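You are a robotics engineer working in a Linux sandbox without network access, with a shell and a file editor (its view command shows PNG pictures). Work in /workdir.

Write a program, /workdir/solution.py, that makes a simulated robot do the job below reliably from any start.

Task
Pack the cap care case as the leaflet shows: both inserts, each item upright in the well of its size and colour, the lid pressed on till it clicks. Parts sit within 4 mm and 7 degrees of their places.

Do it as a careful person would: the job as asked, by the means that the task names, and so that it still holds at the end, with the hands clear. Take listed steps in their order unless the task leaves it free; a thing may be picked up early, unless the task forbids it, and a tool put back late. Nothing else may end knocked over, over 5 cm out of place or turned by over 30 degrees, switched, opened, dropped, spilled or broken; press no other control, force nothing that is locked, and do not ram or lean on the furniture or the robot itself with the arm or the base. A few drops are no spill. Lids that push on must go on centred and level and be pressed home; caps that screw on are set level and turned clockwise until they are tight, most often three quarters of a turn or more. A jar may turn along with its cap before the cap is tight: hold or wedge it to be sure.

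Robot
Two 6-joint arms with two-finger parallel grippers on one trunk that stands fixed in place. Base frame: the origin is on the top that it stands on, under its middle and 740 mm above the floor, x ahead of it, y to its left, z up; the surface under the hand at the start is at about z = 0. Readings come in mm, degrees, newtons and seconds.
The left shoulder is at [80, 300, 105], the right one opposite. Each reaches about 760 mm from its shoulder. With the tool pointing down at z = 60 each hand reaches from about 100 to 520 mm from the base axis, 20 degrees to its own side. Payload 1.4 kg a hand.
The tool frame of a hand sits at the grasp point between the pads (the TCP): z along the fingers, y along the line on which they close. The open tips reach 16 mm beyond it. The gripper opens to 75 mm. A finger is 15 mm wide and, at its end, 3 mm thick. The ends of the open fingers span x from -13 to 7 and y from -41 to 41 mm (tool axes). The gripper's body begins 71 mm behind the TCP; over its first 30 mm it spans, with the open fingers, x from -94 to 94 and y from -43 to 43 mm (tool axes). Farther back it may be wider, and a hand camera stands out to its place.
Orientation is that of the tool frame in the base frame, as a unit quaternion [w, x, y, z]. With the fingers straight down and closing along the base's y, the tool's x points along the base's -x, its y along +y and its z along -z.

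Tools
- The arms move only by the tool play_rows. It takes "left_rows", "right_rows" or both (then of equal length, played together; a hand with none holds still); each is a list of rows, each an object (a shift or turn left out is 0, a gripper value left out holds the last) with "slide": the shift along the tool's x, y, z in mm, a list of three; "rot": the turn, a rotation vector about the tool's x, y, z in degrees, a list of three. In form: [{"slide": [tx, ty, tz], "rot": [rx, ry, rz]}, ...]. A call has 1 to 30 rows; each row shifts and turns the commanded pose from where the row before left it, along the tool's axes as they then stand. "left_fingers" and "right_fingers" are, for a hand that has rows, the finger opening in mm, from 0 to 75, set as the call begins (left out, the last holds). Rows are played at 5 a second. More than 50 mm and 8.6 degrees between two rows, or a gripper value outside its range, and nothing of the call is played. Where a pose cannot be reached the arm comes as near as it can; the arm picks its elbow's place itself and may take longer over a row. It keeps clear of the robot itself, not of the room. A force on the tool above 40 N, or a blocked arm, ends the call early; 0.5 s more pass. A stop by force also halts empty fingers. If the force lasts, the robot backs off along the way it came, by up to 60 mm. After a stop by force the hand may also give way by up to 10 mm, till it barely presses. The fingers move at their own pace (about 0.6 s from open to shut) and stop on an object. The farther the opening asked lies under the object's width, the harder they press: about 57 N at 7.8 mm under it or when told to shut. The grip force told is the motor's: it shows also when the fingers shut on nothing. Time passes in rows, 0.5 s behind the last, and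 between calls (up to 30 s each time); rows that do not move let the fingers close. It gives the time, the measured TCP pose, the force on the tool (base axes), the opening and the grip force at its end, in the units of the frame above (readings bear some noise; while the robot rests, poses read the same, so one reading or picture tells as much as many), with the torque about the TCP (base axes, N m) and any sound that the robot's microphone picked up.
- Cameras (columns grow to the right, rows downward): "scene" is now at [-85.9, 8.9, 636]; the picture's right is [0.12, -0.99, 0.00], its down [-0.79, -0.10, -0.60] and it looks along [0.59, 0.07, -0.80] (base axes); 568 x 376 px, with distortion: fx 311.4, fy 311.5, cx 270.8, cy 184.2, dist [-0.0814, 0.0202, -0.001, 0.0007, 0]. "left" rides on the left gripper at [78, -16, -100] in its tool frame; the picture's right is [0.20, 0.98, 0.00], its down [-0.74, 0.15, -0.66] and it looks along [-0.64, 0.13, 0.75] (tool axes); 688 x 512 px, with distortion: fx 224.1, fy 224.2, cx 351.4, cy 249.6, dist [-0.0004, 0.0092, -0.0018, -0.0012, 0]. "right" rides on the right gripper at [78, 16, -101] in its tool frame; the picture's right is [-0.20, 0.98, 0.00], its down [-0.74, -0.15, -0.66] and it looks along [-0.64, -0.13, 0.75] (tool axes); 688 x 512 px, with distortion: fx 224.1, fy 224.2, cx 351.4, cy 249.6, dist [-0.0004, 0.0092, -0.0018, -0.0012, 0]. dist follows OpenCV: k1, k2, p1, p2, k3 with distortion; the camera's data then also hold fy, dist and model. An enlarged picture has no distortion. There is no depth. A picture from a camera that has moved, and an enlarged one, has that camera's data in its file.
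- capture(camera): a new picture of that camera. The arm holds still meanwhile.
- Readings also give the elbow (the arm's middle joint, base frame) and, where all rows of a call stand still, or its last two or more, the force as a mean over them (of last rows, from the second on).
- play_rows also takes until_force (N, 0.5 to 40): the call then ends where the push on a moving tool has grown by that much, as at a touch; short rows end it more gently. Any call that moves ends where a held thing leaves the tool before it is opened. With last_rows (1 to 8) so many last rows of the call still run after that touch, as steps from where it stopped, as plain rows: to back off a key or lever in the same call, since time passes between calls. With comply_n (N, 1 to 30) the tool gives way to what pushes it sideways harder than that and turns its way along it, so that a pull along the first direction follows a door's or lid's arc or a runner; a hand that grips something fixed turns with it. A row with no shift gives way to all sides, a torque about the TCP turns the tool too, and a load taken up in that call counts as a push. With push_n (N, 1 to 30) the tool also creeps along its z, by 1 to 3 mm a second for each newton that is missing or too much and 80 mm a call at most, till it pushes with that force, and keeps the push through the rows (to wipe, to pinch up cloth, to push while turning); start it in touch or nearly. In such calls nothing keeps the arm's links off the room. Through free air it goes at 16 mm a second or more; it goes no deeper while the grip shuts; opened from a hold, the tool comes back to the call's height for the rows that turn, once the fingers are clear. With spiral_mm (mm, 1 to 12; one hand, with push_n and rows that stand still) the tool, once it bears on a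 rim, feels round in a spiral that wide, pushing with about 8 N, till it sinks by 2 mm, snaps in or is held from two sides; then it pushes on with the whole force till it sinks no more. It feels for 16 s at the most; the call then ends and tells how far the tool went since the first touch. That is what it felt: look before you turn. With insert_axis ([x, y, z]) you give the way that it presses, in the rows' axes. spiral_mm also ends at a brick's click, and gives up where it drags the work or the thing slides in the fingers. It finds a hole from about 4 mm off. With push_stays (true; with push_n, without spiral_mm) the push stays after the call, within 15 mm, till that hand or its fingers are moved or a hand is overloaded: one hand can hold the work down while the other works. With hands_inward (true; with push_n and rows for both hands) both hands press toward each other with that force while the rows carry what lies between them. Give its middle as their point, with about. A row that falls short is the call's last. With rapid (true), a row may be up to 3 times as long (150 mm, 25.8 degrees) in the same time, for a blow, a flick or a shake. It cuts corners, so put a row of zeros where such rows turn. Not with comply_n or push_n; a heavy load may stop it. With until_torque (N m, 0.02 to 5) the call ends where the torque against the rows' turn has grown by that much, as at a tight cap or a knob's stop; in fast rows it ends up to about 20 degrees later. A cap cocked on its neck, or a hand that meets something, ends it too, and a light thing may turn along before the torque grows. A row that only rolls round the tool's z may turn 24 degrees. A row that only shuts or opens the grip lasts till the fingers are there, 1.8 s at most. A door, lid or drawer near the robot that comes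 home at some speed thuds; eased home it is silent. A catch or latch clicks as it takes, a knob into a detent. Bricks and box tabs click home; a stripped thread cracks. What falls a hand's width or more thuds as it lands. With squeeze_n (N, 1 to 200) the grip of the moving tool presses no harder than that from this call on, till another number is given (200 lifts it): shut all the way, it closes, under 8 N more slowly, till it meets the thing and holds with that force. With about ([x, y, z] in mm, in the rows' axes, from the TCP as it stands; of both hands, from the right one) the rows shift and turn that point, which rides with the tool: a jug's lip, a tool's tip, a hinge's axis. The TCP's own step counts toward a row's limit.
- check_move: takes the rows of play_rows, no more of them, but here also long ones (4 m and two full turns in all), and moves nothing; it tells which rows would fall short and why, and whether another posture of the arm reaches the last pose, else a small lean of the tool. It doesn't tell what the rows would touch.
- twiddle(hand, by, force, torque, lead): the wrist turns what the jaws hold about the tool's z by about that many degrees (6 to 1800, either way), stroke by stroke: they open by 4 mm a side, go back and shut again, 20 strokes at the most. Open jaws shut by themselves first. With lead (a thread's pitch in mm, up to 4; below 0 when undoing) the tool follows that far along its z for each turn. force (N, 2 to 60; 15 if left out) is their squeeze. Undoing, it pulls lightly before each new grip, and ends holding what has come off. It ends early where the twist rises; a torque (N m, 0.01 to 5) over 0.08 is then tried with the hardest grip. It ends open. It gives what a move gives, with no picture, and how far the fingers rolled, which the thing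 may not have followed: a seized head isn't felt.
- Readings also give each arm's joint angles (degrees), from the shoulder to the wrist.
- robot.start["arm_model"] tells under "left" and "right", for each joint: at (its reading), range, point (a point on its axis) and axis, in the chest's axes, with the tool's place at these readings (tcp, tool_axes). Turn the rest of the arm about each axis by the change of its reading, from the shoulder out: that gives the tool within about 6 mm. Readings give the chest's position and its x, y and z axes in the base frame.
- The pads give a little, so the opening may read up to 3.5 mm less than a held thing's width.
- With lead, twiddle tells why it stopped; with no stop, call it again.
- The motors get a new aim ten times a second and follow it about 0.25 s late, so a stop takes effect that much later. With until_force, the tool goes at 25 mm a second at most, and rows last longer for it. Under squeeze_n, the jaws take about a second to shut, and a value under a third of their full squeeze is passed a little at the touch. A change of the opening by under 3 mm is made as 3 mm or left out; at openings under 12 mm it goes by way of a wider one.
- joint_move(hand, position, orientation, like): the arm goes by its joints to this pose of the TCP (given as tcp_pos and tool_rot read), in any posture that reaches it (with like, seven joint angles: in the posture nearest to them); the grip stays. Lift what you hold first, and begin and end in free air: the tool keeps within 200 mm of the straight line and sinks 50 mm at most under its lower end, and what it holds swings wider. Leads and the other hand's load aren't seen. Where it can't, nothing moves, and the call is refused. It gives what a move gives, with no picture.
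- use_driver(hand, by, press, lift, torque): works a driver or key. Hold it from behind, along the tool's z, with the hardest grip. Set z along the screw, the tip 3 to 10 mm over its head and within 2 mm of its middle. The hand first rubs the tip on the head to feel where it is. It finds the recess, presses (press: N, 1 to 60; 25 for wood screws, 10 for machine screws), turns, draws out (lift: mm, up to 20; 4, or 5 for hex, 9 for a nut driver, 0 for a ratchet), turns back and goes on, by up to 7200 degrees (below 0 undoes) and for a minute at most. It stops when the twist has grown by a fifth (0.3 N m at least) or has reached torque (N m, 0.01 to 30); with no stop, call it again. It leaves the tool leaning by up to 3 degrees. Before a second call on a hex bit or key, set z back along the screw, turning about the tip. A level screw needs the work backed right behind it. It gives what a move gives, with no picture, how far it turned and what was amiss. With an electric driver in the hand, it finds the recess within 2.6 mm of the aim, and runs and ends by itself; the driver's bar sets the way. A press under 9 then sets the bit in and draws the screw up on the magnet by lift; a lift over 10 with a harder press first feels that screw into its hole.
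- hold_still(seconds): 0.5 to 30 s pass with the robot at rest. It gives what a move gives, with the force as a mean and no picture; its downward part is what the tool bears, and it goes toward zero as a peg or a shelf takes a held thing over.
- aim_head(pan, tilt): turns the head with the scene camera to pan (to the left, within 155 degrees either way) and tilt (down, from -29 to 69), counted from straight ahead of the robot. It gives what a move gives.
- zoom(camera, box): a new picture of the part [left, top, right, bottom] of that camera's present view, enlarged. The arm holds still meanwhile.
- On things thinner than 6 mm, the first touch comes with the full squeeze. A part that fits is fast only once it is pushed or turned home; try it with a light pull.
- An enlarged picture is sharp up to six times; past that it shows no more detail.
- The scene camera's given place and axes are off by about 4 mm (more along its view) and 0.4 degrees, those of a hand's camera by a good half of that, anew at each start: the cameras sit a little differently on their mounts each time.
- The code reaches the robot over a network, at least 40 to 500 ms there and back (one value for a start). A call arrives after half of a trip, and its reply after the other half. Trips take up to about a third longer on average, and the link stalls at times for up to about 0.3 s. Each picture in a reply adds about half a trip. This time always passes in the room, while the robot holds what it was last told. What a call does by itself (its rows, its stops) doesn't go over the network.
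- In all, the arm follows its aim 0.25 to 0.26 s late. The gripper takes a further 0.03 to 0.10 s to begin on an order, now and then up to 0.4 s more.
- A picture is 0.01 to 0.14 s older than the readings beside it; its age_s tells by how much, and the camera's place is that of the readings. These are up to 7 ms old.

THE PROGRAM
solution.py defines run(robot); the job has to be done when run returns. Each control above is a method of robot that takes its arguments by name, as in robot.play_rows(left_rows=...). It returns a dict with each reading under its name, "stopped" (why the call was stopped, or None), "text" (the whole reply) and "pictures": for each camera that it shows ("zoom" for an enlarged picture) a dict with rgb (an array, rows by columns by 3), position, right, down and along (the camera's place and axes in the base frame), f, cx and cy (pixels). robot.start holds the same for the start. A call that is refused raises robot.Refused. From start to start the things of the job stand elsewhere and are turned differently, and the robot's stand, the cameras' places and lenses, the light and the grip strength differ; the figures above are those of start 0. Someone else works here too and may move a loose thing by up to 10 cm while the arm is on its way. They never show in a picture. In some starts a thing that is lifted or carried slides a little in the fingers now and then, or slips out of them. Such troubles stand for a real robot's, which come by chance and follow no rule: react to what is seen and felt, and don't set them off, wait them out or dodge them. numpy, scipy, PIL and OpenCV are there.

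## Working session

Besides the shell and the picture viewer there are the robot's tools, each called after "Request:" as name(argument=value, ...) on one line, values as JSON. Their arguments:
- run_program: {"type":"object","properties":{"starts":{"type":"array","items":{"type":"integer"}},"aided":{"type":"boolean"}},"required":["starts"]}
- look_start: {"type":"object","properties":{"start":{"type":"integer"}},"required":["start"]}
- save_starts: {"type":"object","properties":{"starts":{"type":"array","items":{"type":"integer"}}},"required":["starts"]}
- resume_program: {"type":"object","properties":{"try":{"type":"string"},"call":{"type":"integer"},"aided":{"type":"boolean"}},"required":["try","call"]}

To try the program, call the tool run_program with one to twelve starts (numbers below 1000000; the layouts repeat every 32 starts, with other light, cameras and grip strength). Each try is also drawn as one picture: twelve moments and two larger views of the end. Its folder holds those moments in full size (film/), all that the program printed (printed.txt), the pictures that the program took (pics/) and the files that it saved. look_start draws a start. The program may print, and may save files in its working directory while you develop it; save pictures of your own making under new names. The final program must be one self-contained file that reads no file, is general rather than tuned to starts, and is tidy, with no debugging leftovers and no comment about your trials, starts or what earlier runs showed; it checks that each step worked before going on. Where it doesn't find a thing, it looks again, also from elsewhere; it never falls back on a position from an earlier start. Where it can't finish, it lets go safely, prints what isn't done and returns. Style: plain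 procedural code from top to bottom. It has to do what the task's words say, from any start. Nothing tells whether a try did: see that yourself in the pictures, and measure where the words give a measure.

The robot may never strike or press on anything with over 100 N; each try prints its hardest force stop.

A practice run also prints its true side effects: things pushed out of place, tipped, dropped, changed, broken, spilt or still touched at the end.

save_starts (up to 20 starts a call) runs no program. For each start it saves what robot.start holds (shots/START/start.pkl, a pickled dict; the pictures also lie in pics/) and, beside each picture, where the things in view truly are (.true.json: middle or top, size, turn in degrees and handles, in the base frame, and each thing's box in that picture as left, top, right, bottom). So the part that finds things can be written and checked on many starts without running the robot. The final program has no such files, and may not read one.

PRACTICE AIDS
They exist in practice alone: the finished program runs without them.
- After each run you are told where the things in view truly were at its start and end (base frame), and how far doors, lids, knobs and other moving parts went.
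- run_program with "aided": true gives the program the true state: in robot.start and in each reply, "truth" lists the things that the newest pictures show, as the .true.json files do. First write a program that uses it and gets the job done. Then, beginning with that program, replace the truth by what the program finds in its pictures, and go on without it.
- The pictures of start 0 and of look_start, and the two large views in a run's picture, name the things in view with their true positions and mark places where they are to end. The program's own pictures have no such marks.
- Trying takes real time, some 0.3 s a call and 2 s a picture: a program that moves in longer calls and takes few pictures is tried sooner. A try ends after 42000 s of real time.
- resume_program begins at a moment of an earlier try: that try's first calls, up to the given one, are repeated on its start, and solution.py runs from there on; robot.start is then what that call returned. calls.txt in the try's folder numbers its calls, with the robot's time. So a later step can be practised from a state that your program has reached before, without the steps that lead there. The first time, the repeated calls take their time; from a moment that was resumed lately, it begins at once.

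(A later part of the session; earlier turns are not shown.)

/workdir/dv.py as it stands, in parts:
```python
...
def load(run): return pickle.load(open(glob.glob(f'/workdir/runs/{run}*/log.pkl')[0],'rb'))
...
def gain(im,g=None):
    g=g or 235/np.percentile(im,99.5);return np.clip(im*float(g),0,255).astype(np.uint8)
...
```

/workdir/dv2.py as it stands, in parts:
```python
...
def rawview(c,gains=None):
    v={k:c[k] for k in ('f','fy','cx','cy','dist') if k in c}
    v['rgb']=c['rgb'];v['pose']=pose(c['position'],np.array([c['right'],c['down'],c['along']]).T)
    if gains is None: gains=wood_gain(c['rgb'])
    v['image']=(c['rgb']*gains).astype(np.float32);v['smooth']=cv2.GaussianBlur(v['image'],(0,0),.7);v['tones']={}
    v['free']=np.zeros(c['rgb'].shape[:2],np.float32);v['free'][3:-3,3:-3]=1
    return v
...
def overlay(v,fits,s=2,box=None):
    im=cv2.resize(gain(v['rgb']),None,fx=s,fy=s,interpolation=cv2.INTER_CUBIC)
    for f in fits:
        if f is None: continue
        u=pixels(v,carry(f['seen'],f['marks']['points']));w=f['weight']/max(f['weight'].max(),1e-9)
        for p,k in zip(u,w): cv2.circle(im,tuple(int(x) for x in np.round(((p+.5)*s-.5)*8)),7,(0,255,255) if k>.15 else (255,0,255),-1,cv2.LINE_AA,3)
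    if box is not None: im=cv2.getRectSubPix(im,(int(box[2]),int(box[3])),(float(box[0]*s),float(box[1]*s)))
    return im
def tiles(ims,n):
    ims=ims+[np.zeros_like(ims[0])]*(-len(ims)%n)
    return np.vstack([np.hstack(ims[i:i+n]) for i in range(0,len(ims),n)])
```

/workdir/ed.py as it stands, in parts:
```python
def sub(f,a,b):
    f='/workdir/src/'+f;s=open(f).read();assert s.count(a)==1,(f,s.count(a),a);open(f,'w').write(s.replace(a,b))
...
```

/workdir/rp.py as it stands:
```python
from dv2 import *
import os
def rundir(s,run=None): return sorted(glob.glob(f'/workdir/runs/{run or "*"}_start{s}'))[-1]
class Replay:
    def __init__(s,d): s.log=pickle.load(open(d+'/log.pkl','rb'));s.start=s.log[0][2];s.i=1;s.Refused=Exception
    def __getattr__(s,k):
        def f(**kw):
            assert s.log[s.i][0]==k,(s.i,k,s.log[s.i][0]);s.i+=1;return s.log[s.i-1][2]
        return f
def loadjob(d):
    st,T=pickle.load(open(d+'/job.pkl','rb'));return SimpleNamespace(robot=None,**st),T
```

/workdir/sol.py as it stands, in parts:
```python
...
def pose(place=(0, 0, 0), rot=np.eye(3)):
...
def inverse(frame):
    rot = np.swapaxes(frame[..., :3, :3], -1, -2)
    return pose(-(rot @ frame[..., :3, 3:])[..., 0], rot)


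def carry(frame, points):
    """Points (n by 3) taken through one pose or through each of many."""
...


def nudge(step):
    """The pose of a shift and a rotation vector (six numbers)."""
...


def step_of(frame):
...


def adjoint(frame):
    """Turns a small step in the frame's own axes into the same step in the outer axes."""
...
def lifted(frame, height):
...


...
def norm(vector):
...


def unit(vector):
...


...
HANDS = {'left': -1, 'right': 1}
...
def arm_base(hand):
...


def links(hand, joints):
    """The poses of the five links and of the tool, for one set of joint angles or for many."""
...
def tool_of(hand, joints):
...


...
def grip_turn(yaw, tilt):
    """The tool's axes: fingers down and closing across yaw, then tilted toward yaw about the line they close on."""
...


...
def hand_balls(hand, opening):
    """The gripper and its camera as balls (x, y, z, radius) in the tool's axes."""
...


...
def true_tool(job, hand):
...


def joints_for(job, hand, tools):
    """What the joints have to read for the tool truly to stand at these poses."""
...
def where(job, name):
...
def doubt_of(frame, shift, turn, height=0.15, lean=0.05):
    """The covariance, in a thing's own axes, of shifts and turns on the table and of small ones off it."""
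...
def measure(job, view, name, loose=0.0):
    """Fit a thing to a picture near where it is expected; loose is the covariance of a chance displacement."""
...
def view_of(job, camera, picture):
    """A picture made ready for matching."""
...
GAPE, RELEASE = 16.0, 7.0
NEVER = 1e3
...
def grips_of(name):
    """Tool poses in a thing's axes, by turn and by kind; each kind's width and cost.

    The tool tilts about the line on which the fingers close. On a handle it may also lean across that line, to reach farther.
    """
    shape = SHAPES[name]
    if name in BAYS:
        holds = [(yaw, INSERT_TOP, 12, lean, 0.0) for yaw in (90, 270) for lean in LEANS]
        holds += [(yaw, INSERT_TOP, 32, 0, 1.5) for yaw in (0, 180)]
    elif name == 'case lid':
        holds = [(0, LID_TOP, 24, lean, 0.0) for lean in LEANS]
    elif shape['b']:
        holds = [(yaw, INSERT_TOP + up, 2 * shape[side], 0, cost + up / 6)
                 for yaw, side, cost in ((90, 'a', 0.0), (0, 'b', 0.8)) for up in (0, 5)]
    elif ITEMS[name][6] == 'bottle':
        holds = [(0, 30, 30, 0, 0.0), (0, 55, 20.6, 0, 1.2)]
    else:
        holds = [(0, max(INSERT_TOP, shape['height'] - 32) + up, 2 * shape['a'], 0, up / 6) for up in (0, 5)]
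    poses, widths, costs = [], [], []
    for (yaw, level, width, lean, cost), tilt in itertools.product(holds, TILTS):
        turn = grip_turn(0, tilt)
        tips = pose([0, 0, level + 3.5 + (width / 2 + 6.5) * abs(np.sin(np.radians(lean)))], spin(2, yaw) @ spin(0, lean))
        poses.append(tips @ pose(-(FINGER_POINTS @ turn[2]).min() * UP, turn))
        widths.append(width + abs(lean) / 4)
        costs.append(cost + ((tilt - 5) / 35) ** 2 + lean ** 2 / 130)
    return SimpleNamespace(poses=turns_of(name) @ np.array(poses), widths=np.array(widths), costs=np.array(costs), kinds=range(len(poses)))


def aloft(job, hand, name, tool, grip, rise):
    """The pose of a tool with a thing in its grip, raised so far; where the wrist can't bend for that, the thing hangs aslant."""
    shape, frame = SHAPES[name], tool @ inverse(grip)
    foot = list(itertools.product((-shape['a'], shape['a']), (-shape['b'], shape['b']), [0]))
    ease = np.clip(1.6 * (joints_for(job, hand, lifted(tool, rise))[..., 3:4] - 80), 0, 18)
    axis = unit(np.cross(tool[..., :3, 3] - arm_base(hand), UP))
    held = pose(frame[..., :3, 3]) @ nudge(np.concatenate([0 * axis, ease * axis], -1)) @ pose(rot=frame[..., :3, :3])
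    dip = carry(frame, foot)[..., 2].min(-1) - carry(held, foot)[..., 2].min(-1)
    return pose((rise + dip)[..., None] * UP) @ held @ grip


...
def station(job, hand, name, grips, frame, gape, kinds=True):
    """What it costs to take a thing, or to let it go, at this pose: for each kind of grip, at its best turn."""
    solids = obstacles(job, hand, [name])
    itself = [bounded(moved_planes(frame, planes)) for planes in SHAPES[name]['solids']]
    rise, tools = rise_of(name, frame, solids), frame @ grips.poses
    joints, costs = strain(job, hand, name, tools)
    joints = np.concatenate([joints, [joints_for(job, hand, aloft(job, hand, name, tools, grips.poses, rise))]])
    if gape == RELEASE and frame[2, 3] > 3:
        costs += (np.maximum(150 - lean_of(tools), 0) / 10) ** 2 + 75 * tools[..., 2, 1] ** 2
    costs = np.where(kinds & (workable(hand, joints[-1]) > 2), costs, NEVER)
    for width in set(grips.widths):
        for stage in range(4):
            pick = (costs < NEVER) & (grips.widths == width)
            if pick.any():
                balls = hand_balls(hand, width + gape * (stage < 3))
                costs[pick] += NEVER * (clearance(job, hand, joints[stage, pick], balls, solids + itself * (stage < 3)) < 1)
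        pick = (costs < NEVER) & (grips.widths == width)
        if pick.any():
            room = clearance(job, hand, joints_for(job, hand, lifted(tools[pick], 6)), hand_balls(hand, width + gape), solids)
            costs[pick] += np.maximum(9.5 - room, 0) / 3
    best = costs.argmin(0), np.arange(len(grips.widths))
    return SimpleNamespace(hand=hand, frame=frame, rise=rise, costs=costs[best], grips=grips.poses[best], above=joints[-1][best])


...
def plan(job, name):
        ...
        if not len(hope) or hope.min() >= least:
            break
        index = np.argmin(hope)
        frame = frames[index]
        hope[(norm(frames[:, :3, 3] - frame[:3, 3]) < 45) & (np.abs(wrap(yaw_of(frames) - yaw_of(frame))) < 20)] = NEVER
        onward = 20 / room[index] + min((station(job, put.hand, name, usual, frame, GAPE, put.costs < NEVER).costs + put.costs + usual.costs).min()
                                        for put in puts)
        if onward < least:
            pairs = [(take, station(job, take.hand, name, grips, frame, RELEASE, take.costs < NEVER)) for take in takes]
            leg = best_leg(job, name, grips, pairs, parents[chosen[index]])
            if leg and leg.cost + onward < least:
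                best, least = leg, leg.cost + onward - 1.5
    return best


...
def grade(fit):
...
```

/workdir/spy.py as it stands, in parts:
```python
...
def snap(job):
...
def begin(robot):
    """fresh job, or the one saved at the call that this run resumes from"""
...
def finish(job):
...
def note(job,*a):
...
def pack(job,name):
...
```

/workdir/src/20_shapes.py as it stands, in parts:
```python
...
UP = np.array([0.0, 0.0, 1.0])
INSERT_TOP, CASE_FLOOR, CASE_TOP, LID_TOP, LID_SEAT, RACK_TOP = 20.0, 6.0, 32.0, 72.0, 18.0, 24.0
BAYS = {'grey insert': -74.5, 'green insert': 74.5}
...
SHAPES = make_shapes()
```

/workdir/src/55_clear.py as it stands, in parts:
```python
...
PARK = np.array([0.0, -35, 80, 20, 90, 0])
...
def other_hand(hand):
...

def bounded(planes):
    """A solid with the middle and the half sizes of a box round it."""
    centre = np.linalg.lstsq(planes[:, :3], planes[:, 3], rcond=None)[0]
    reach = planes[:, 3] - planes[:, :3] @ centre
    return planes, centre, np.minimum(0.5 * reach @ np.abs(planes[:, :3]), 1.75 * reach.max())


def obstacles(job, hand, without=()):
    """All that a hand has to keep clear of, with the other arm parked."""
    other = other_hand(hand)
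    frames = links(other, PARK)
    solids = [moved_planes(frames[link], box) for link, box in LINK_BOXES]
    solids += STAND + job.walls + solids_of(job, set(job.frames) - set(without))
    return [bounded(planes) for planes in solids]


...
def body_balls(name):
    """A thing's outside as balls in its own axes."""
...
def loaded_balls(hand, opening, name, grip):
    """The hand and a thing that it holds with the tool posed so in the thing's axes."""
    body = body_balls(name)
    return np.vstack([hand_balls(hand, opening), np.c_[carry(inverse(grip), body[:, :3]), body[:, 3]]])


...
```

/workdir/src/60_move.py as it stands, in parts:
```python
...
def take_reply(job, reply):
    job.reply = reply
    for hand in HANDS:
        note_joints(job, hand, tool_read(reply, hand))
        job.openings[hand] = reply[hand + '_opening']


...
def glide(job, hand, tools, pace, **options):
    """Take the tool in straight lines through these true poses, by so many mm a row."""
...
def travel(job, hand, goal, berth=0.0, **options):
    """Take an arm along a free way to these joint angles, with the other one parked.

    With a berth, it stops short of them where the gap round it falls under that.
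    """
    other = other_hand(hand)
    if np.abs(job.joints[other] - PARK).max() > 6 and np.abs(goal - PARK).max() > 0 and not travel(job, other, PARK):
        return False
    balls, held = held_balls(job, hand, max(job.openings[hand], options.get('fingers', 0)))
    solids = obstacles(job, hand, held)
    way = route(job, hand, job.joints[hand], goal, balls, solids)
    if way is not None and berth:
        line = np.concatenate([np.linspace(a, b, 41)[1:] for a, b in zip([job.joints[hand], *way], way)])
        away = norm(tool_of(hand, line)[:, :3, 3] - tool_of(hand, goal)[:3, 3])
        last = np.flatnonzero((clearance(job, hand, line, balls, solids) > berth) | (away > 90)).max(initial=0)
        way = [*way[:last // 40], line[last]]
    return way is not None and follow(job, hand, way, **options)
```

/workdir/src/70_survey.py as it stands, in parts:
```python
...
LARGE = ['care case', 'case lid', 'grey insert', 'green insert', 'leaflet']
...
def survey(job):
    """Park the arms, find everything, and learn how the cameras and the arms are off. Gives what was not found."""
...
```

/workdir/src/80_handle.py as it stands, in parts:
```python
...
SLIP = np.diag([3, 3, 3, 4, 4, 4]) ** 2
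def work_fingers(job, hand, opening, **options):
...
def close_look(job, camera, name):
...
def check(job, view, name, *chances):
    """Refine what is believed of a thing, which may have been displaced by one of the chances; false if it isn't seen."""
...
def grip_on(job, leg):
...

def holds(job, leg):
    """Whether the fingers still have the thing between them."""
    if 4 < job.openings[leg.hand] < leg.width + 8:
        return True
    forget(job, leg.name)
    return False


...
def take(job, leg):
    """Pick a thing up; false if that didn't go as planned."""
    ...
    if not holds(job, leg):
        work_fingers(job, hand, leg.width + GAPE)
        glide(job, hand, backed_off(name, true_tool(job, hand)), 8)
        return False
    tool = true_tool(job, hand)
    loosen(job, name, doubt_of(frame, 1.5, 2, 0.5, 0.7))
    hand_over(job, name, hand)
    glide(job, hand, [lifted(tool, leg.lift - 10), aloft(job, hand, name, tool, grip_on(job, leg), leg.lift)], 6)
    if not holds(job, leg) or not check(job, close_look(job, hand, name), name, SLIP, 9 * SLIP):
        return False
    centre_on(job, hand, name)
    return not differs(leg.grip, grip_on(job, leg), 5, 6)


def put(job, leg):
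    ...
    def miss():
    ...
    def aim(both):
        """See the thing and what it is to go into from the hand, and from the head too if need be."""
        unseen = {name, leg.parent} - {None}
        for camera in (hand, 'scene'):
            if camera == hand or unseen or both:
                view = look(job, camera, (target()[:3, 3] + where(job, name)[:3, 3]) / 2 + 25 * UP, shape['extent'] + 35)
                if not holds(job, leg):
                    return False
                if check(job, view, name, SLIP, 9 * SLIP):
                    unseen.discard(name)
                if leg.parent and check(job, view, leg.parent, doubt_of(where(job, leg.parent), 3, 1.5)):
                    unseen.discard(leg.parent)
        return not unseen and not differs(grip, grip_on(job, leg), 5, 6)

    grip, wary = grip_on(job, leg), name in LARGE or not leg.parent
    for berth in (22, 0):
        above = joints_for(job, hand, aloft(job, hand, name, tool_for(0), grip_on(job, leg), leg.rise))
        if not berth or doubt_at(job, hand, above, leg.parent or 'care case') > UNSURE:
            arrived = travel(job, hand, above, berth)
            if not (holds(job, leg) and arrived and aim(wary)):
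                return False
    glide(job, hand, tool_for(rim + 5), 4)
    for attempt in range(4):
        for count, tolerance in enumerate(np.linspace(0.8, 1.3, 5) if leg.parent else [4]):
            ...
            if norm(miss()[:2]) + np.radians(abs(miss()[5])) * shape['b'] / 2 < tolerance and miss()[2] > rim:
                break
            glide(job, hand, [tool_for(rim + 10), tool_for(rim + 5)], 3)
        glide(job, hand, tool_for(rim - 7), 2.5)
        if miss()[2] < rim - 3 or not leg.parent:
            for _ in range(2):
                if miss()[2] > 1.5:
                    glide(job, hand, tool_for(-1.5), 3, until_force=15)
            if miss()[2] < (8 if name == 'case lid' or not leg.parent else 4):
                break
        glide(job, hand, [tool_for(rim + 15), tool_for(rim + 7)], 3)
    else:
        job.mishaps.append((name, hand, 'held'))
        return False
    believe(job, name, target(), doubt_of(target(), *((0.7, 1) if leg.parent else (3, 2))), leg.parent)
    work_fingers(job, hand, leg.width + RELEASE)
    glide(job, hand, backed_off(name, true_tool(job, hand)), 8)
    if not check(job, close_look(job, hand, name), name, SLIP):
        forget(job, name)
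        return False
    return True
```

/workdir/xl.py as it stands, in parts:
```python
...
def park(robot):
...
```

View /workdir/pics/m.png

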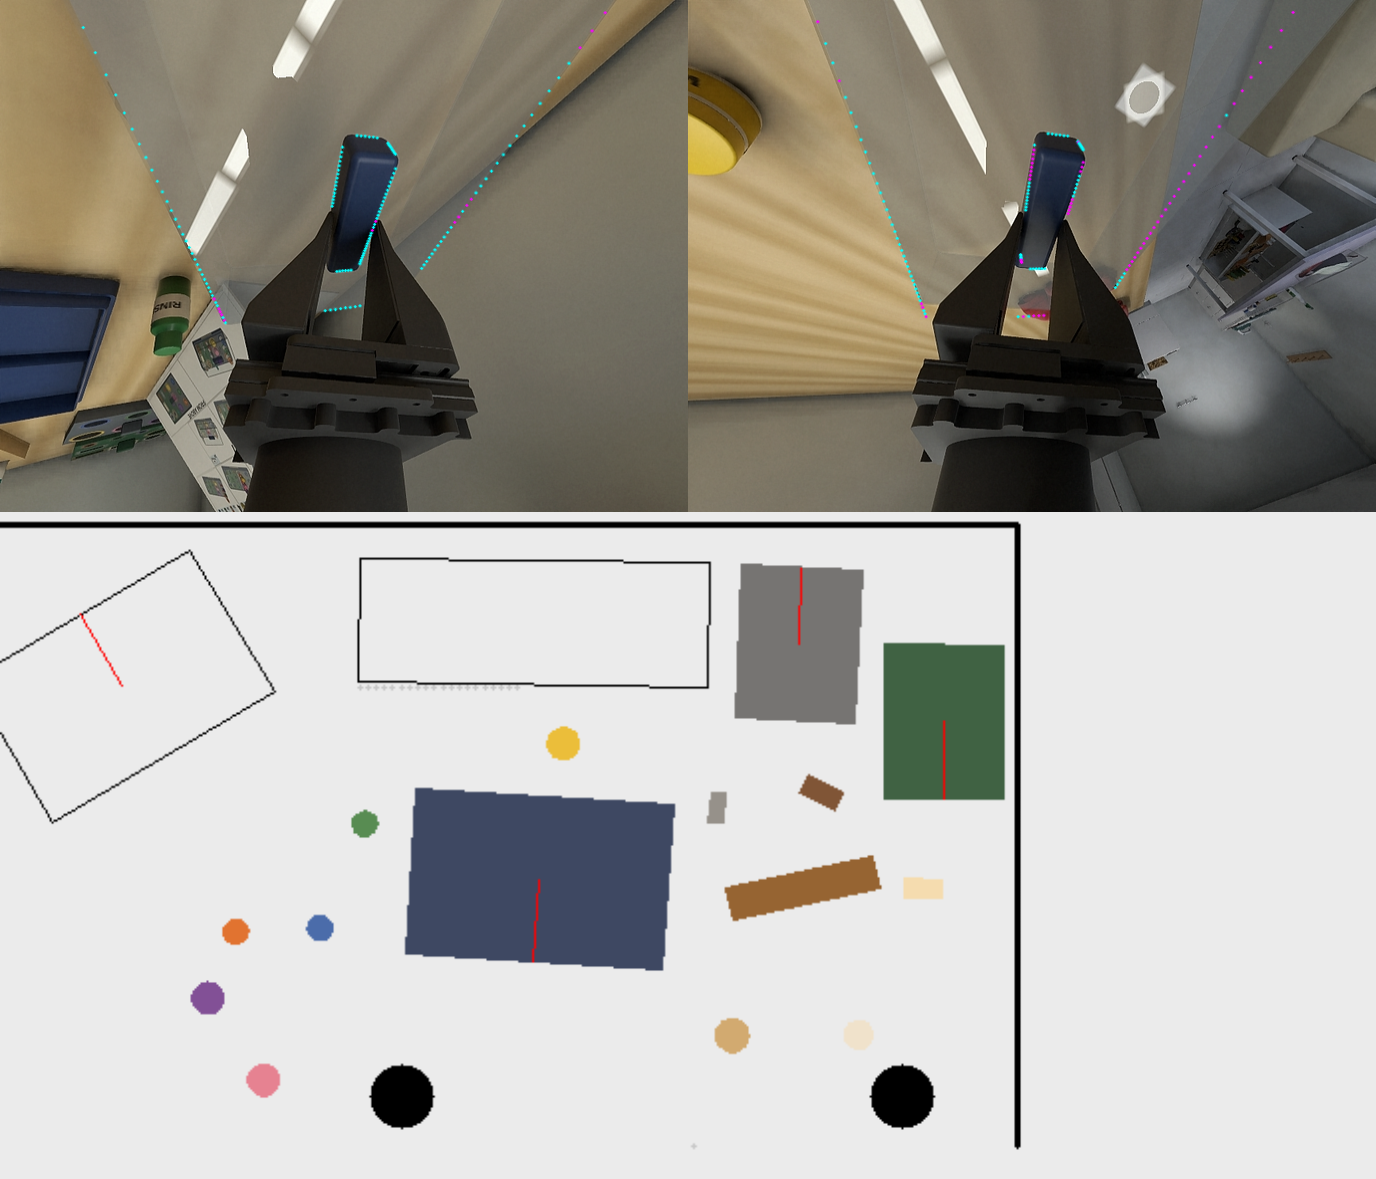

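```bash
cd /workdir && cat dv2.py | head -40; ls runs/033_start84/pics | tail -12; tail -5 runs/033_start84/calls.txt | cut -c1-200; python3 - <<'E'
import pickle
log=pickle.load(open('/workdir/runs/033_start84/log.pkl','rb'))
print(log[84][2]['text']); print({k:v for k,v in log[84][2].items() if k not in('text','truth')})
for k,kw,r in log[70:]:
    t=[x for x in r.get('truth',[]) if 'lid' in x['name'] or 'case' in x['name']]
    if t: print(k,t)
E
```

```text
from dv import load,gain,save,grid
import sol,pickle,glob,sys,time
from sol import *
np.set_printoptions(precision=2,suppress=True,linewidth=170)
def rawview(c,gains=None):
    v={k:c[k] for k in ('f','fy','cx','cy','dist') if k in c}
    v['rgb']=c['rgb'];v['pose']=pose(c['position'],np.array([c['right'],c['down'],c['along']]).T)
    if gains is None: gains=wood_gain(c['rgb'])
    v['image']=(c['rgb']*gains).astype(np.float32);v['smooth']=cv2.GaussianBlur(v['image'],(0,0),.7);v['tones']={}
    v['free']=np.zeros(c['rgb'].shape[:2],np.float32);v['free'][3:-3,3:-3]=1
    return v
def wood_gain(rgb):
    t=np.log(cv2.resize(rgb,None,fx=.25,fy=.25,interpolation=cv2.INTER_AREA).reshape(-1,3)+5.)
    warm=t[:,0]-t[:,2];k=(warm>.3)&(warm<1.1)&(np.abs(t[:,0]-t[:,1]-.38*warm)<.15)
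    return np.array(COLOURS['wood'])/(np.exp(np.median(t[k],0))-5)
def tpose(t): return standing(t['centre'][0],t['centre'][1],t['yaw'],t['foot_top_z'][0])
def overlay(v,fits,s=2,box=None):
    im=cv2.resize(gain(v['rgb']),None,fx=s,fy=s,interpolation=cv2.INTER_CUBIC)
    for f in fits:
        if f is None: continue
        u=pixels(v,carry(f['seen'],f['marks']['points']));w=f['weight']/max(f['weight'].max(),1e-9)
        for p,k in zip(u,w): cv2.circle(im,tuple(int(x) for x in np.round(((p+.5)*s-.5)*8)),7,(0,255,255) if k>.15 else (255,0,255),-1,cv2.LINE_AA,3)
    if box is not None: im=cv2.getRectSubPix(im,(int(box[2]),int(box[3])),(float(box[0]*s),float(box[1]*s)))
    return im
def tiles(ims,n):
    ims=ims+[np.zeros_like(ims[0])]*(-len(ims)%n)
    return np.vstack([np.hstack(ims[i:i+n]) for i in range(0,len(ims),n)])
075_zoom.json
075_zoom.png
077_zoom.json
077_zoom.png
079_zoom.json
079_zoom.png
087_zoom.json
087_zoom.png
111_zoom.json
111_zoom.png
113_zoom.json
113_zoom.png
91 155.7 s play_rows
92 155.7 s zoom
93 157.0 s aim_head
94 157.2 s zoom
95 162.1 s play_rows
time_s: 145.1
left_tcp_pos: [292.4, 313.2, 581.6]
left_tool_rot: [0.846, -0.013, 0.533, -0.008]
left_ft_force: [0.0, -1.9, -0.3]
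left_mean force: [0.09, -1.01, 0.0]
left_moment: [0.02, 0.0, 0.03]
left_opening: 30.6
left_finger_force: 0.0
left_joint angles: [-11.1, -38.9, 0.0, 87.5, 15.6, 80.7, 6.4]
left_elbow: [-83.0, 272.0, 310.1]
right_tcp_pos: [319.2, -189.7, 128.4]
right_tool_rot: [0.098, -0.219, 0.971, 0.022]
right_ft_force: [-2.0, -1.3, 21.8]
right_mean force: [-2.41, -0.86, 21.64]
right_moment: [-0.01, 0.02, 0.0]
right_opening: 0.0
right_finger_force: 39.8
right_joint angles: [23.1, 1.1, 0.0, 101.9, 65.6, 89.6, -2.2]
right_elbow: [83.0, -290.1, 368.8]
right joints allow a turn about the tool's z of: [120.0, -120.0]
chest position: [0.2, 0.0, 105.1]
chest axes: [[1.0, 0.0, 0.0002], [0.0, 1.0, -0.0001], [-0.0002, 0.0001, 1.0]]
head pan, tilt: [-21.3, 53.5]
heard: snap
{'stopped': None, 'time_s': 145.1, 'left_tcp_pos': [292.4, 313.2, 581.6], 'left_tool_rot': [0.846, -0.013, 0.533, -0.008], 'left_ft_force': [0.0, -1.9, -0.3], 'left_mean force': [0.09, -1.01, 0.0], 'left_moment': [0.02, 0.0, 0.03], 'left_opening': 30.6, 'left_finger_force': 0.0, 'left_joint angles': [-11.1, -38.9, 0.0, 87.5, 15.6, 80.7, 6.4], 'left_elbow': [-83.0, 272.0, 310.1], 'right_tcp_pos': [319.2, -189.7, 128.4], 'right_tool_rot': [0.098, -0.219, 0.971, 0.022], 'right_ft_force': [-2.0, -1.3, 21.8], 'right_mean force': [-2.41, -0.86, 21.64], 'right_moment': [-0.01, 0.02, 0.0], 'right_opening': 0.0, 'right_finger_force': 39.8, 'right_joint angles': [23.1, 1.1, 0.0, 101.9, 65.6, 89.6, -2.2], 'right_elbow': [83.0, -290.1, 368.8], "right joints allow a turn about the tool's z of": [120.0, -120.0], 'chest position': [0.2, 0.0, 105.1], 'chest axes': [[1.0, 0.0, 0.0002], [0.0, 1.0, -0.0001], [-0.0002, 0.0001, 1.0]], 'head pan, tilt': [-21.3, 53.5], 'heard': 'snap'}
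play_rows [{'name': 'care case', 'centre': [317.0, -187.0, 16.0], 'size': [308.0, 198.0, 32.0], 'yaw': -92.0, 'tilt': 0, 'foot_top_z': [0.0, 32.0]}]
play_rows [{'name': 'care case', 'centre': [317.0, -187.0, 16.0], 'size': [308.0, 198.0, 32.0], 'yaw': -92.0, 'tilt': 0, 'foot_top_z': [0.0, 32.0]}]
zoom [{'name': 'care case', 'centre': [317.0, -187.0, 16.0], 'size': [308.0, 198.0, 32.0], 'yaw': -92.0, 'tilt': 0, 'foot_top_z': [0.0, 32.0]}]
play_rows [{'name': 'care case', 'centre': [317.0, -187.0, 16.0], 'size': [308.0, 198.0, 32.0], 'yaw': -92.0, 'tilt': 0, 'foot_top_z': [0.0, 32.0]}]
play_rows [{'name': 'care case', 'centre': [317.0, -187.0, 16.0], 'size': [308.0, 198.0, 32.0], 'yaw': -92.0, 'tilt': 0, 'foot_top_z': [0.0, 32.0]}]
play_rows [{'name': 'care case', 'centre': [317.0, -187.0, 16.0], 'size': [308.0, 198.0, 32.0], 'yaw': -92.0, 'tilt': 0, 'foot_top_z': [0.0, 32.0]}]
play_rows [{'name': 'care case', 'centre': [317.0, -187.0, 16.0], 'size': [308.0, 198.0, 32.0], 'yaw': -92.0, 'tilt': 0, 'foot_top_z': [0.0, 32.0]}]
play_rows [{'name': 'care case', 'centre': [317.0, -187.0, 16.0], 'size': [308.0, 198.0, 32.0], 'yaw': -92.0, 'tilt': 0, 'foot_top_z': [0.0, 32.0]}]
play_rows [{'name': 'care case', 'centre': [317.0, -187.0, 16.0], 'size': [308.0, 198.0, 32.0], 'yaw': -92.0, 'tilt': 0, 'foot_top_z': [0.0, 32.0]}]
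play_rows [{'name': 'care case', 'centre': [317.0, -187.0, 16.0], 'size': [308.0, 198.0, 32.0], 'yaw': -92.0, 'tilt': 0, 'foot_top_z': [0.0, 32.0]}]
play_rows [{'name': 'care case', 'centre': [317.0, -187.0, 16.0], 'size': [308.0, 198.0, 32.0], 'yaw': -92.0, 'tilt': 0, 'foot_top_z': [0.0, 32.0]}]
play_rows [{'name': 'care case', 'centre': [317.0, -187.0, 16.0], 'size': [308.0, 198.0, 32.0], 'yaw': -92.0, 'tilt': 0, 'foot_top_z': [0.0, 32.0]}]
play_rows [{'name': 'care case', 'centre': [317.0, -187.0, 16.0], 'size': [308.0, 198.0, 32.0], 'yaw': -92.0, 'tilt': 0, 'foot_top_z': [0.0, 32.0]}]
play_rows [{'name': 'care case', 'centre': [317.0, -187.0, 16.0], 'size': [308.0, 198.0, 32.0], 'yaw': -92.0, 'tilt': 0, 'foot_top_z': [0.0, 32.0]}]
play_rows [{'name': 'care case', 'centre': [317.0, -187.0, 16.0], 'size': [308.0, 198.0, 32.0], 'yaw': -92.0, 'tilt': 0, 'foot_top_z': [0.0, 32.0]}]
play_rows [{'name': 'care case', 'centre': [317.0, -187.0, 16.0], 'size': [308.0, 198.0, 32.0], 'yaw': -92.0, 'tilt': 0, 'foot_top_z': [0.0, 32.0]}]
play_rows [{'name': 'care case', 'centre': [317.0, -187.0, 16.0], 'size': [308.0, 198.0, 32.0], 'yaw': -92.0, 'tilt': 0, 'foot_top_z': [0.0, 32.0]}]
play_rows [{'name': 'care case', 'centre': [317.0, -187.0, 16.0], 'size': [308.0, 198.0, 32.0], 'yaw': -92.0, 'tilt': 0, 'foot_top_z': [0.0, 32.0]}]
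play_rows [{'name': 'care case', 'centre': [317.0, -187.0, 16.0], 'size': [308.0, 198.0, 32.0], 'yaw': -92.0, 'tilt': 0, 'foot_top_z': [0.0, 32.0]}]
play_rows [{'name': 'care case', 'centre': [317.0, -187.0, 16.0], 'size': [308.0, 198.0, 32.0], 'yaw': -92.0, 'tilt': 0, 'foot_top_z': [0.0, 32.0]}]
play_rows [{'name': 'care case', 'centre': [317.0, -187.0, 16.0], 'size': [308.0, 198.0, 32.0], 'yaw': -92.0, 'tilt': 0, 'foot_top_z': [0.0, 32.0]}]
play_rows [{'name': 'care case', 'centre': [317.0, -187.0, 16.0], 'size': [308.0, 198.0, 32.0], 'yaw': -92.0, 'tilt': 0, 'foot_top_z': [0.0, 32.0]}]
zoom [{'name': 'care case', 'centre': [317.0, -187.0, 16.0], 'size': [308.0, 198.0, 32.0], 'yaw': -92.0, 'tilt': 0, 'foot_top_z': [0.0, 32.0]}]
aim_head [{'name': 'care case', 'centre': [317.0, -187.0, 16.0], 'size': [308.0, 198.0, 32.0], 'yaw': -92.0, 'tilt': 0, 'foot_top_z': [0.0, 32.0]}]
zoom [{'name': 'care case', 'centre': [317.0, -187.0, 16.0], 'size': [308.0, 198.0, 32.0], 'yaw': -92.0, 'tilt': 0, 'foot_top_z': [0.0, 32.0]}]
play_rows [{'name': 'care case', 'centre': [317.0, -187.0, 16.0], 'size': [308.0, 198.0, 32.0], 'yaw': -92.0, 'tilt': 0, 'foot_top_z': [0.0, 32.0]}]
```

```bash
cd /workdir && grep -n "def load" -A8 dv.py | head -20; cat > h11.py <<'E'
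from rp import *
import json
from PIL import Image
def pic(f):
    c=json.load(open(f+'.json'));c=c.get('camera',c) if 'f' not in c else c;c['rgb']=np.array(Image.open(f+'.png').convert('RGB'));return c
ims=[]
d='runs/033_start84/pics/'
job,T=loadjob('runs/033_start84')
for f,cam in (('087_zoom','left'),('111_zoom','right'),('113_zoom','scene')):
    c=pic(d+f);v=rawview(c,job.gains[cam]);v['camera']=cam
    out=[]
    K=job.mounts['right']
    j2=SimpleNamespace(**pickle.load(open('runs/033_start84/snap72.pkl','rb'))[0]) if cam=='left' else job
    v=view_of(j2,cam,c)
    a=measure(j2,v,'care case',np.eye(6)*.3);b=measure(j2,v,'case lid',np.diag([1,1,4,1,1,.5])**2)
    print(f,grade(a),grade(b),step_of(inverse(a['seen'])@b['seen']))
    ims.append(cv2.resize(overlay(v,[a,b],2),(920,640)))
ims.append(cv2.resize(gain(v['rgb']),(920,640)))
cv2.imwrite('pics/m.png',tiles(ims,2)[...,::-1])
E
OMP_NUM_THREADS=1 python3 h11.py
```

```text
5:def load(run): return pickle.load(open(glob.glob(f'/workdir/runs/{run}*/log.pkl')[0],'rb'))
6-def camR(c): return np.array([c['right'],c['down'],c['along']]).T
7-def project(c,P,pos=None,R=None):
8-    pos=c['position'] if pos is None else pos;R=camR(c) if R is None else R
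9-    d=(np.asarray(P,float)-pos)@R;x=d[...,0]/d[...,2];y=d[...,1]/d[...,2]
10-    if 'dist' in c:
11-        k1,k2,p1,p2,_=c['dist'];r2=x*x+y*y;g=1+k1*r2+k2*r2*r2
12-        x,y=x*g+2*p1*x*y+p2*(r2+2*x*x),y*g+p1*(r2+2*y*y)+2*p2*x*y
13-    return np.stack([c['cx']+c['f']*x,c['cy']+c.get('fy',c['f'])*y],-1)
087_zoom 0.7414020182476639 0.8313719258949676 [  0.15   0.38  19.54  -0.83   0.08 179.85]
111_zoom 0.7992824720472407 0.7731606175918045 [ -0.15   2.29  17.86   0.27   0.67 179.71]
113_zoom 0.6461420126484521 0.7169511891909599 [   0.54    1.12   18.14   -0.68   -0.4  -179.48]
```

View /workdir/pics/m.png

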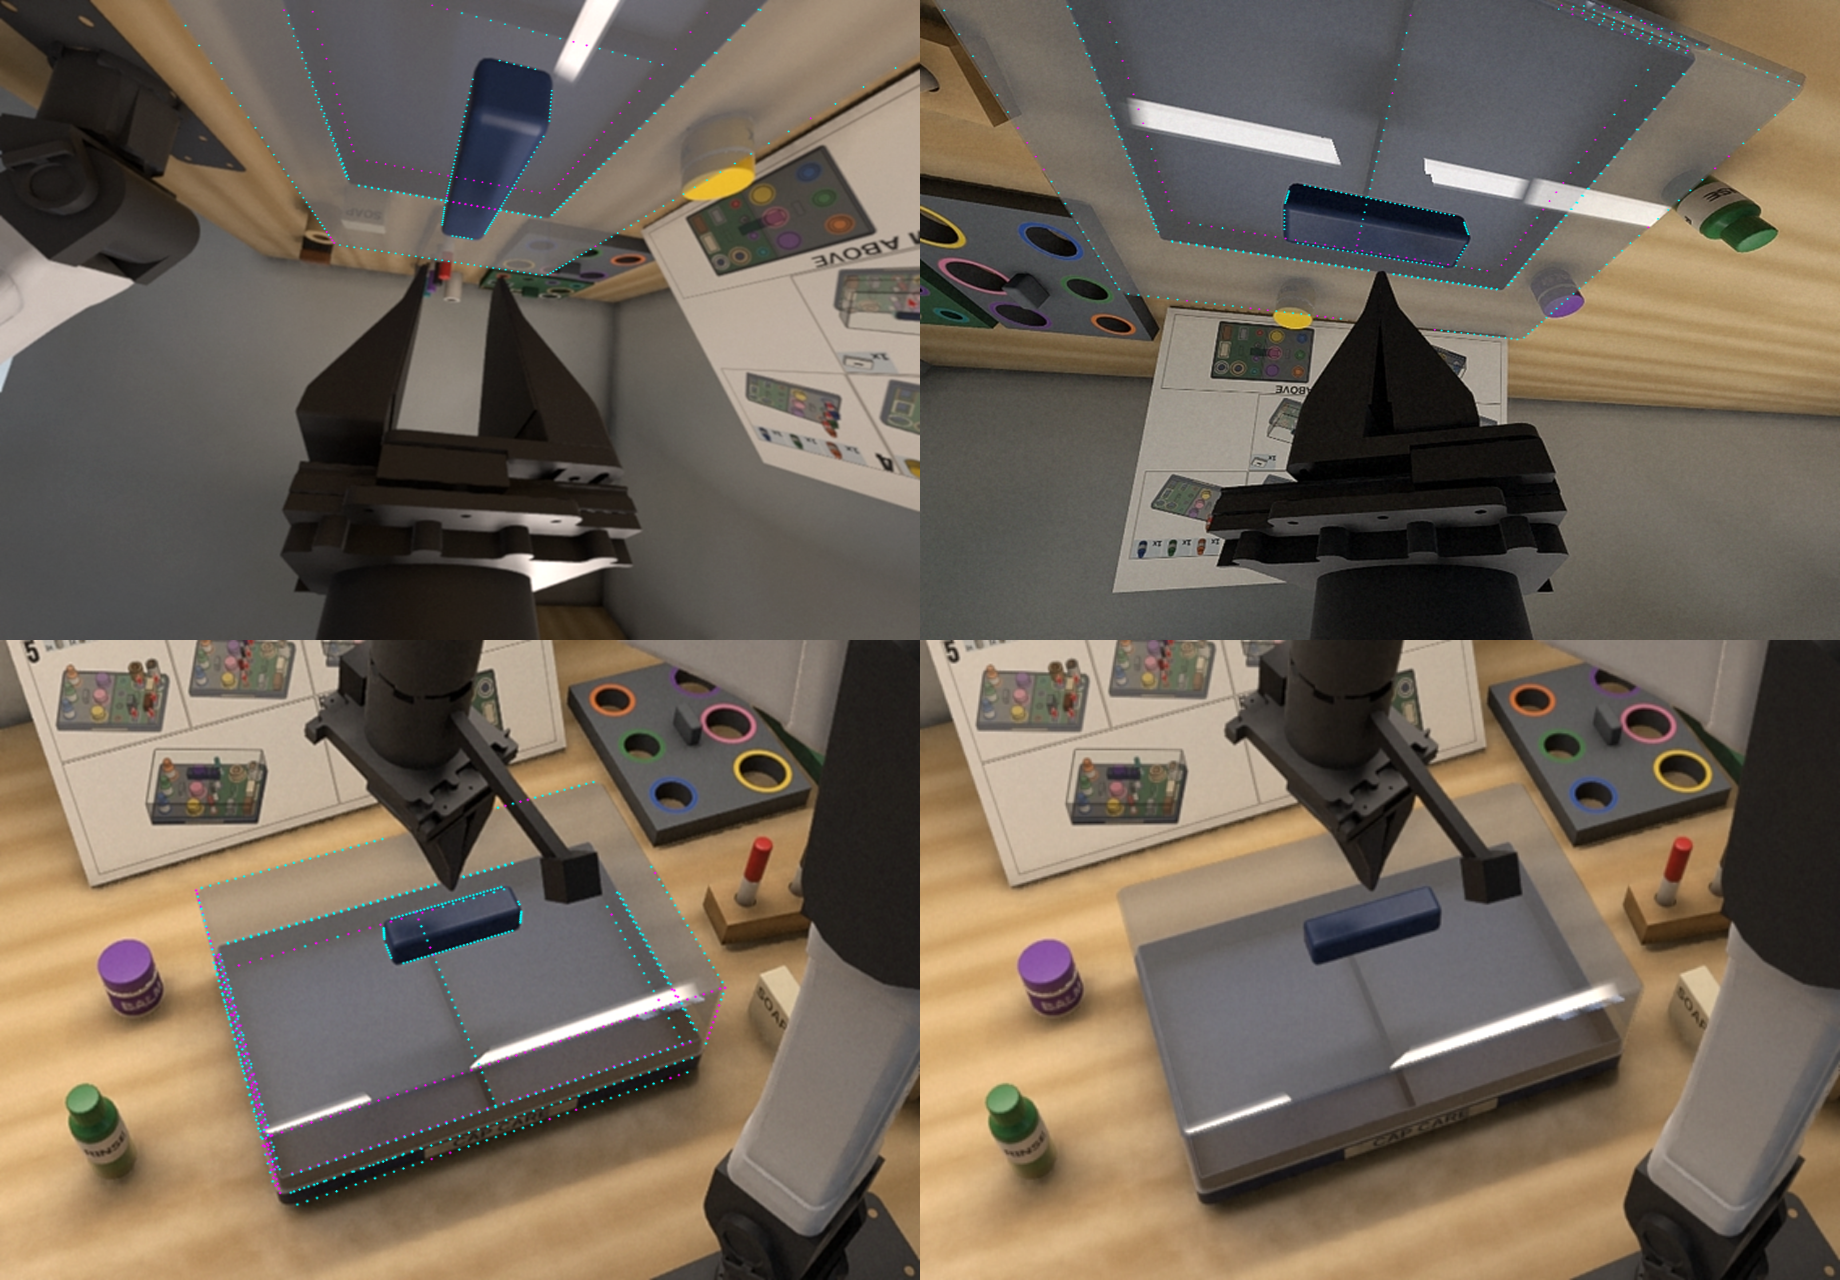

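```bash
cd /workdir
cat > p.py <<'E'
from ed import *
sub('65_plan.py',"widths.append(width + abs(lean) / 4)","widths.append(width)")
sub('65_plan.py',"if gape == RELEASE and frame[2, 3] > 3:","if gape == RELEASE:")
sub('65_plan.py',"""            pairs = [(take, station(job, take.hand, name, grips, frame, RELEASE, take.costs < NEVER)) for take in takes]
""","""            gape = RELEASE if parents[chosen[index]] else GAPE
            pairs = [(take, station(job, take.hand, name, grips, frame, gape, take.costs < NEVER)) for take in takes]
""")
sub('65_plan.py',"""    return pose((rise + dip)[..., None] * UP) @ held @ grip""","""    return pose((rise + dip + 0.7 * shape['b'] * np.abs(grip[..., 2, 1]))[..., None] * UP) @ held @ grip""")
sub('55_clear.py','''    """The hand and a thing that it holds with the tool posed so in the thing's axes."""
    body = body_balls(name)
    return np.vstack([hand_balls(hand, opening), np.c_[carry(inverse(grip), body[:, :3]), body[:, 3]]])
''','''    """The hand and a thing that it holds with the tool posed so in the thing's axes; a leaning grip may creep straight."""
    body, lean = body_balls(name), np.degrees(np.arcsin(grip[2, 1]))
    straight = pose(grip[:3, 3]) @ nudge(np.r_[0, 0, 0, lean * unit(np.cross(UP, grip[:3, 1]))]) @ pose(rot=grip[:3, :3])
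    bodies = [np.c_[carry(inverse(way), body[:, :3]), body[:, 3]] for way in (grip, straight)[:1 + (abs(lean) > 4)]]
    return np.vstack([hand_balls(hand, opening), *bodies])
''')
sub('55_clear.py','''    other = other_hand(hand)
    frames = links(other, PARK)
''','''    other = other_hand(hand)
    frames = links(other, job.joints[other] if parked(job, other) else PARK)
''')
sub('55_clear.py','''def bounded(planes):''','''def parked(job, hand):
    return norm(tool_of(hand, job.joints[hand])[:3, 3] - tool_of(hand, PARK)[:3, 3]) < 45


def bounded(planes):''')
sub('60_move.py',"if np.abs(job.joints[other] - PARK).max() > 6 and np.abs(goal - PARK).max() > 0 and not travel(job, other, PARK):","if goal is not PARK and not park(job, other):")
sub('60_move.py','''    other = other_hand(hand)
    if goal is not PARK and not park(job, other):''','''    if goal is not PARK and not park(job, other_hand(hand)):''')
open('src/60_move.py','a').write('''def park(job, *hands):
    return all([parked(job, hand) or travel(job, hand, PARK) for hand in hands])


''')
sub('70_survey.py','''    for hand in HANDS:
        if np.abs(job.joints[hand] - PARK).max() > 6:
            travel(job, hand, PARK)
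''','''    park(job, *HANDS)
''')
sub('90_run.py','''    for hand in HANDS:
        if np.abs(job.joints[hand] - PARK).max() > 6:
            travel(job, hand, PARK)
''','''    park(job, *HANDS)
''')
sub('20_shapes.py',"20.0, 6.0, 32.0, 72.0, 18.0, 24.0","20.0, 6.0, 32.0, 72.0, 19.0, 24.0")
sub('80_handle.py','''def holds(job, leg):''','''def check_held(job, view, leg):
    """Refine what is believed of a held thing, which may have slid or swung in the fingers."""
    grip = grip_on(job, leg)
    slip = adjoint(grip) @ np.diag([2.5, 1, 2.5, 2 + 12 * abs(grip[2, 1]), 4, 2]) ** 2 @ adjoint(grip).T
    return check(job, view, leg.name, slip, 9 * slip)


def holds(job, leg):''')
sub('80_handle.py',"not check(job, close_look(job, hand, name), name, SLIP, 9 * SLIP)","not check_held(job, close_look(job, hand, name), leg)")
sub('80_handle.py',"if check(job, view, name, SLIP, 9 * SLIP):","if (name in unseen or name != 'case lid') and check_held(job, view, leg):")
sub('80_handle.py',"name in LARGE or not leg.parent\n","name in BAYS or not leg.parent\n")
sub('80_handle.py',"if miss()[2] < (8 if name == 'case lid' or not leg.parent else 4):","if miss()[2] < (4 if leg.parent else 8):")
sub('80_handle.py',"work_fingers(job, hand, leg.width + RELEASE)","work_fingers(job, hand, leg.width + (RELEASE if leg.parent else GAPE))")
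open('src/80_handle.py','a').write('''def press_lid(job):
    """Press on the middle of the lid's handle with shut fingers, harder step by step; true if it clicked."""
    hand = min(HANDS, key=lambda hand: abs(norm(where(job, 'case lid')[:2, 3] - arm_base(hand)[:2]) - 300))

    def tool_for(height):
        top = carry(where(job, 'case lid'), [SHAPES['case lid']['height'] * UP])[0]
        toward = top - arm_base(hand)
        turn = grip_turn(np.degrees(np.arctan2(toward[1], toward[0])), 11)
        return pose(top + height * UP - turn @ [7, 0, 16], turn)

    if not (travel(job, hand, joints_for(job, hand, tool_for(25))) and work_fingers(job, hand, 0, squeeze_n=200)):
        return False
    check(job, close_look(job, hand, 'case lid'), 'case lid', doubt_of(where(job, 'case lid'), 2, 1))
    glide(job, hand, [tool_for(12), tool_for(-2)], 3)
    clicks = 0
    for _ in range(25):
        pressed = play(job, hand, [lifted(job.aims[hand], -depth) for depth in (2.5, 5, 5, 5)])
        clicks += bool(clicks or job.reply.get('heard'))
        if not pressed or clicks > 2 or clicks and job.reply[hand + '_ft_force'][2] > 32:
            break
    for _ in range(12):
        if true_tool(job, hand)[2, 3] < tool_for(12)[2, 3]:
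            play(job, hand, [lifted(job.aims[hand], height) for height in (7, 14, 20)])
    return clicks > 0


''')
E
python3 p.py; cat > e18.py <<'E'
_play=play
def play(job,hand,aims,**k):
    r=_play(job,hand,aims,**k)
    if getattr(job,'pressing',0): note(job,'  press',true_tool(job,hand)[:3,3],job.reply[hand+'_ft_force'],job.reply.get('heard',''))
    return r
def run(robot):
    job,res=begin(robot)
    try:
        if not res: print('missing',survey(job));snap(job)
        n='case lid'
        if not pack(job,n): return
        job.pressing=1;print('click',press_lid(job));job.pressing=0
        park(job,*HANDS)
    finally: finish(job)
E
./build.sh spy.py e18.py; OMP_NUM_THREADS=1 timeout 550 python3 h8.py 53 50 32 44
```

```text
53 21 17s green:Rr t50 L24 c6.6 | case :Rr t50 c1.8
50 18 17s grey :Rr t31 c0.6 | case :Rl t24 L32 c9.2
32 0 16s grey :Br t24 c0.8 | case :Rl t8 L24 c5.3
44 12 32s green:Rr t44 L16 c3.6 | grey :Rr t16 L16 c2.9 | case :Rl t8 L16 c2.8
```

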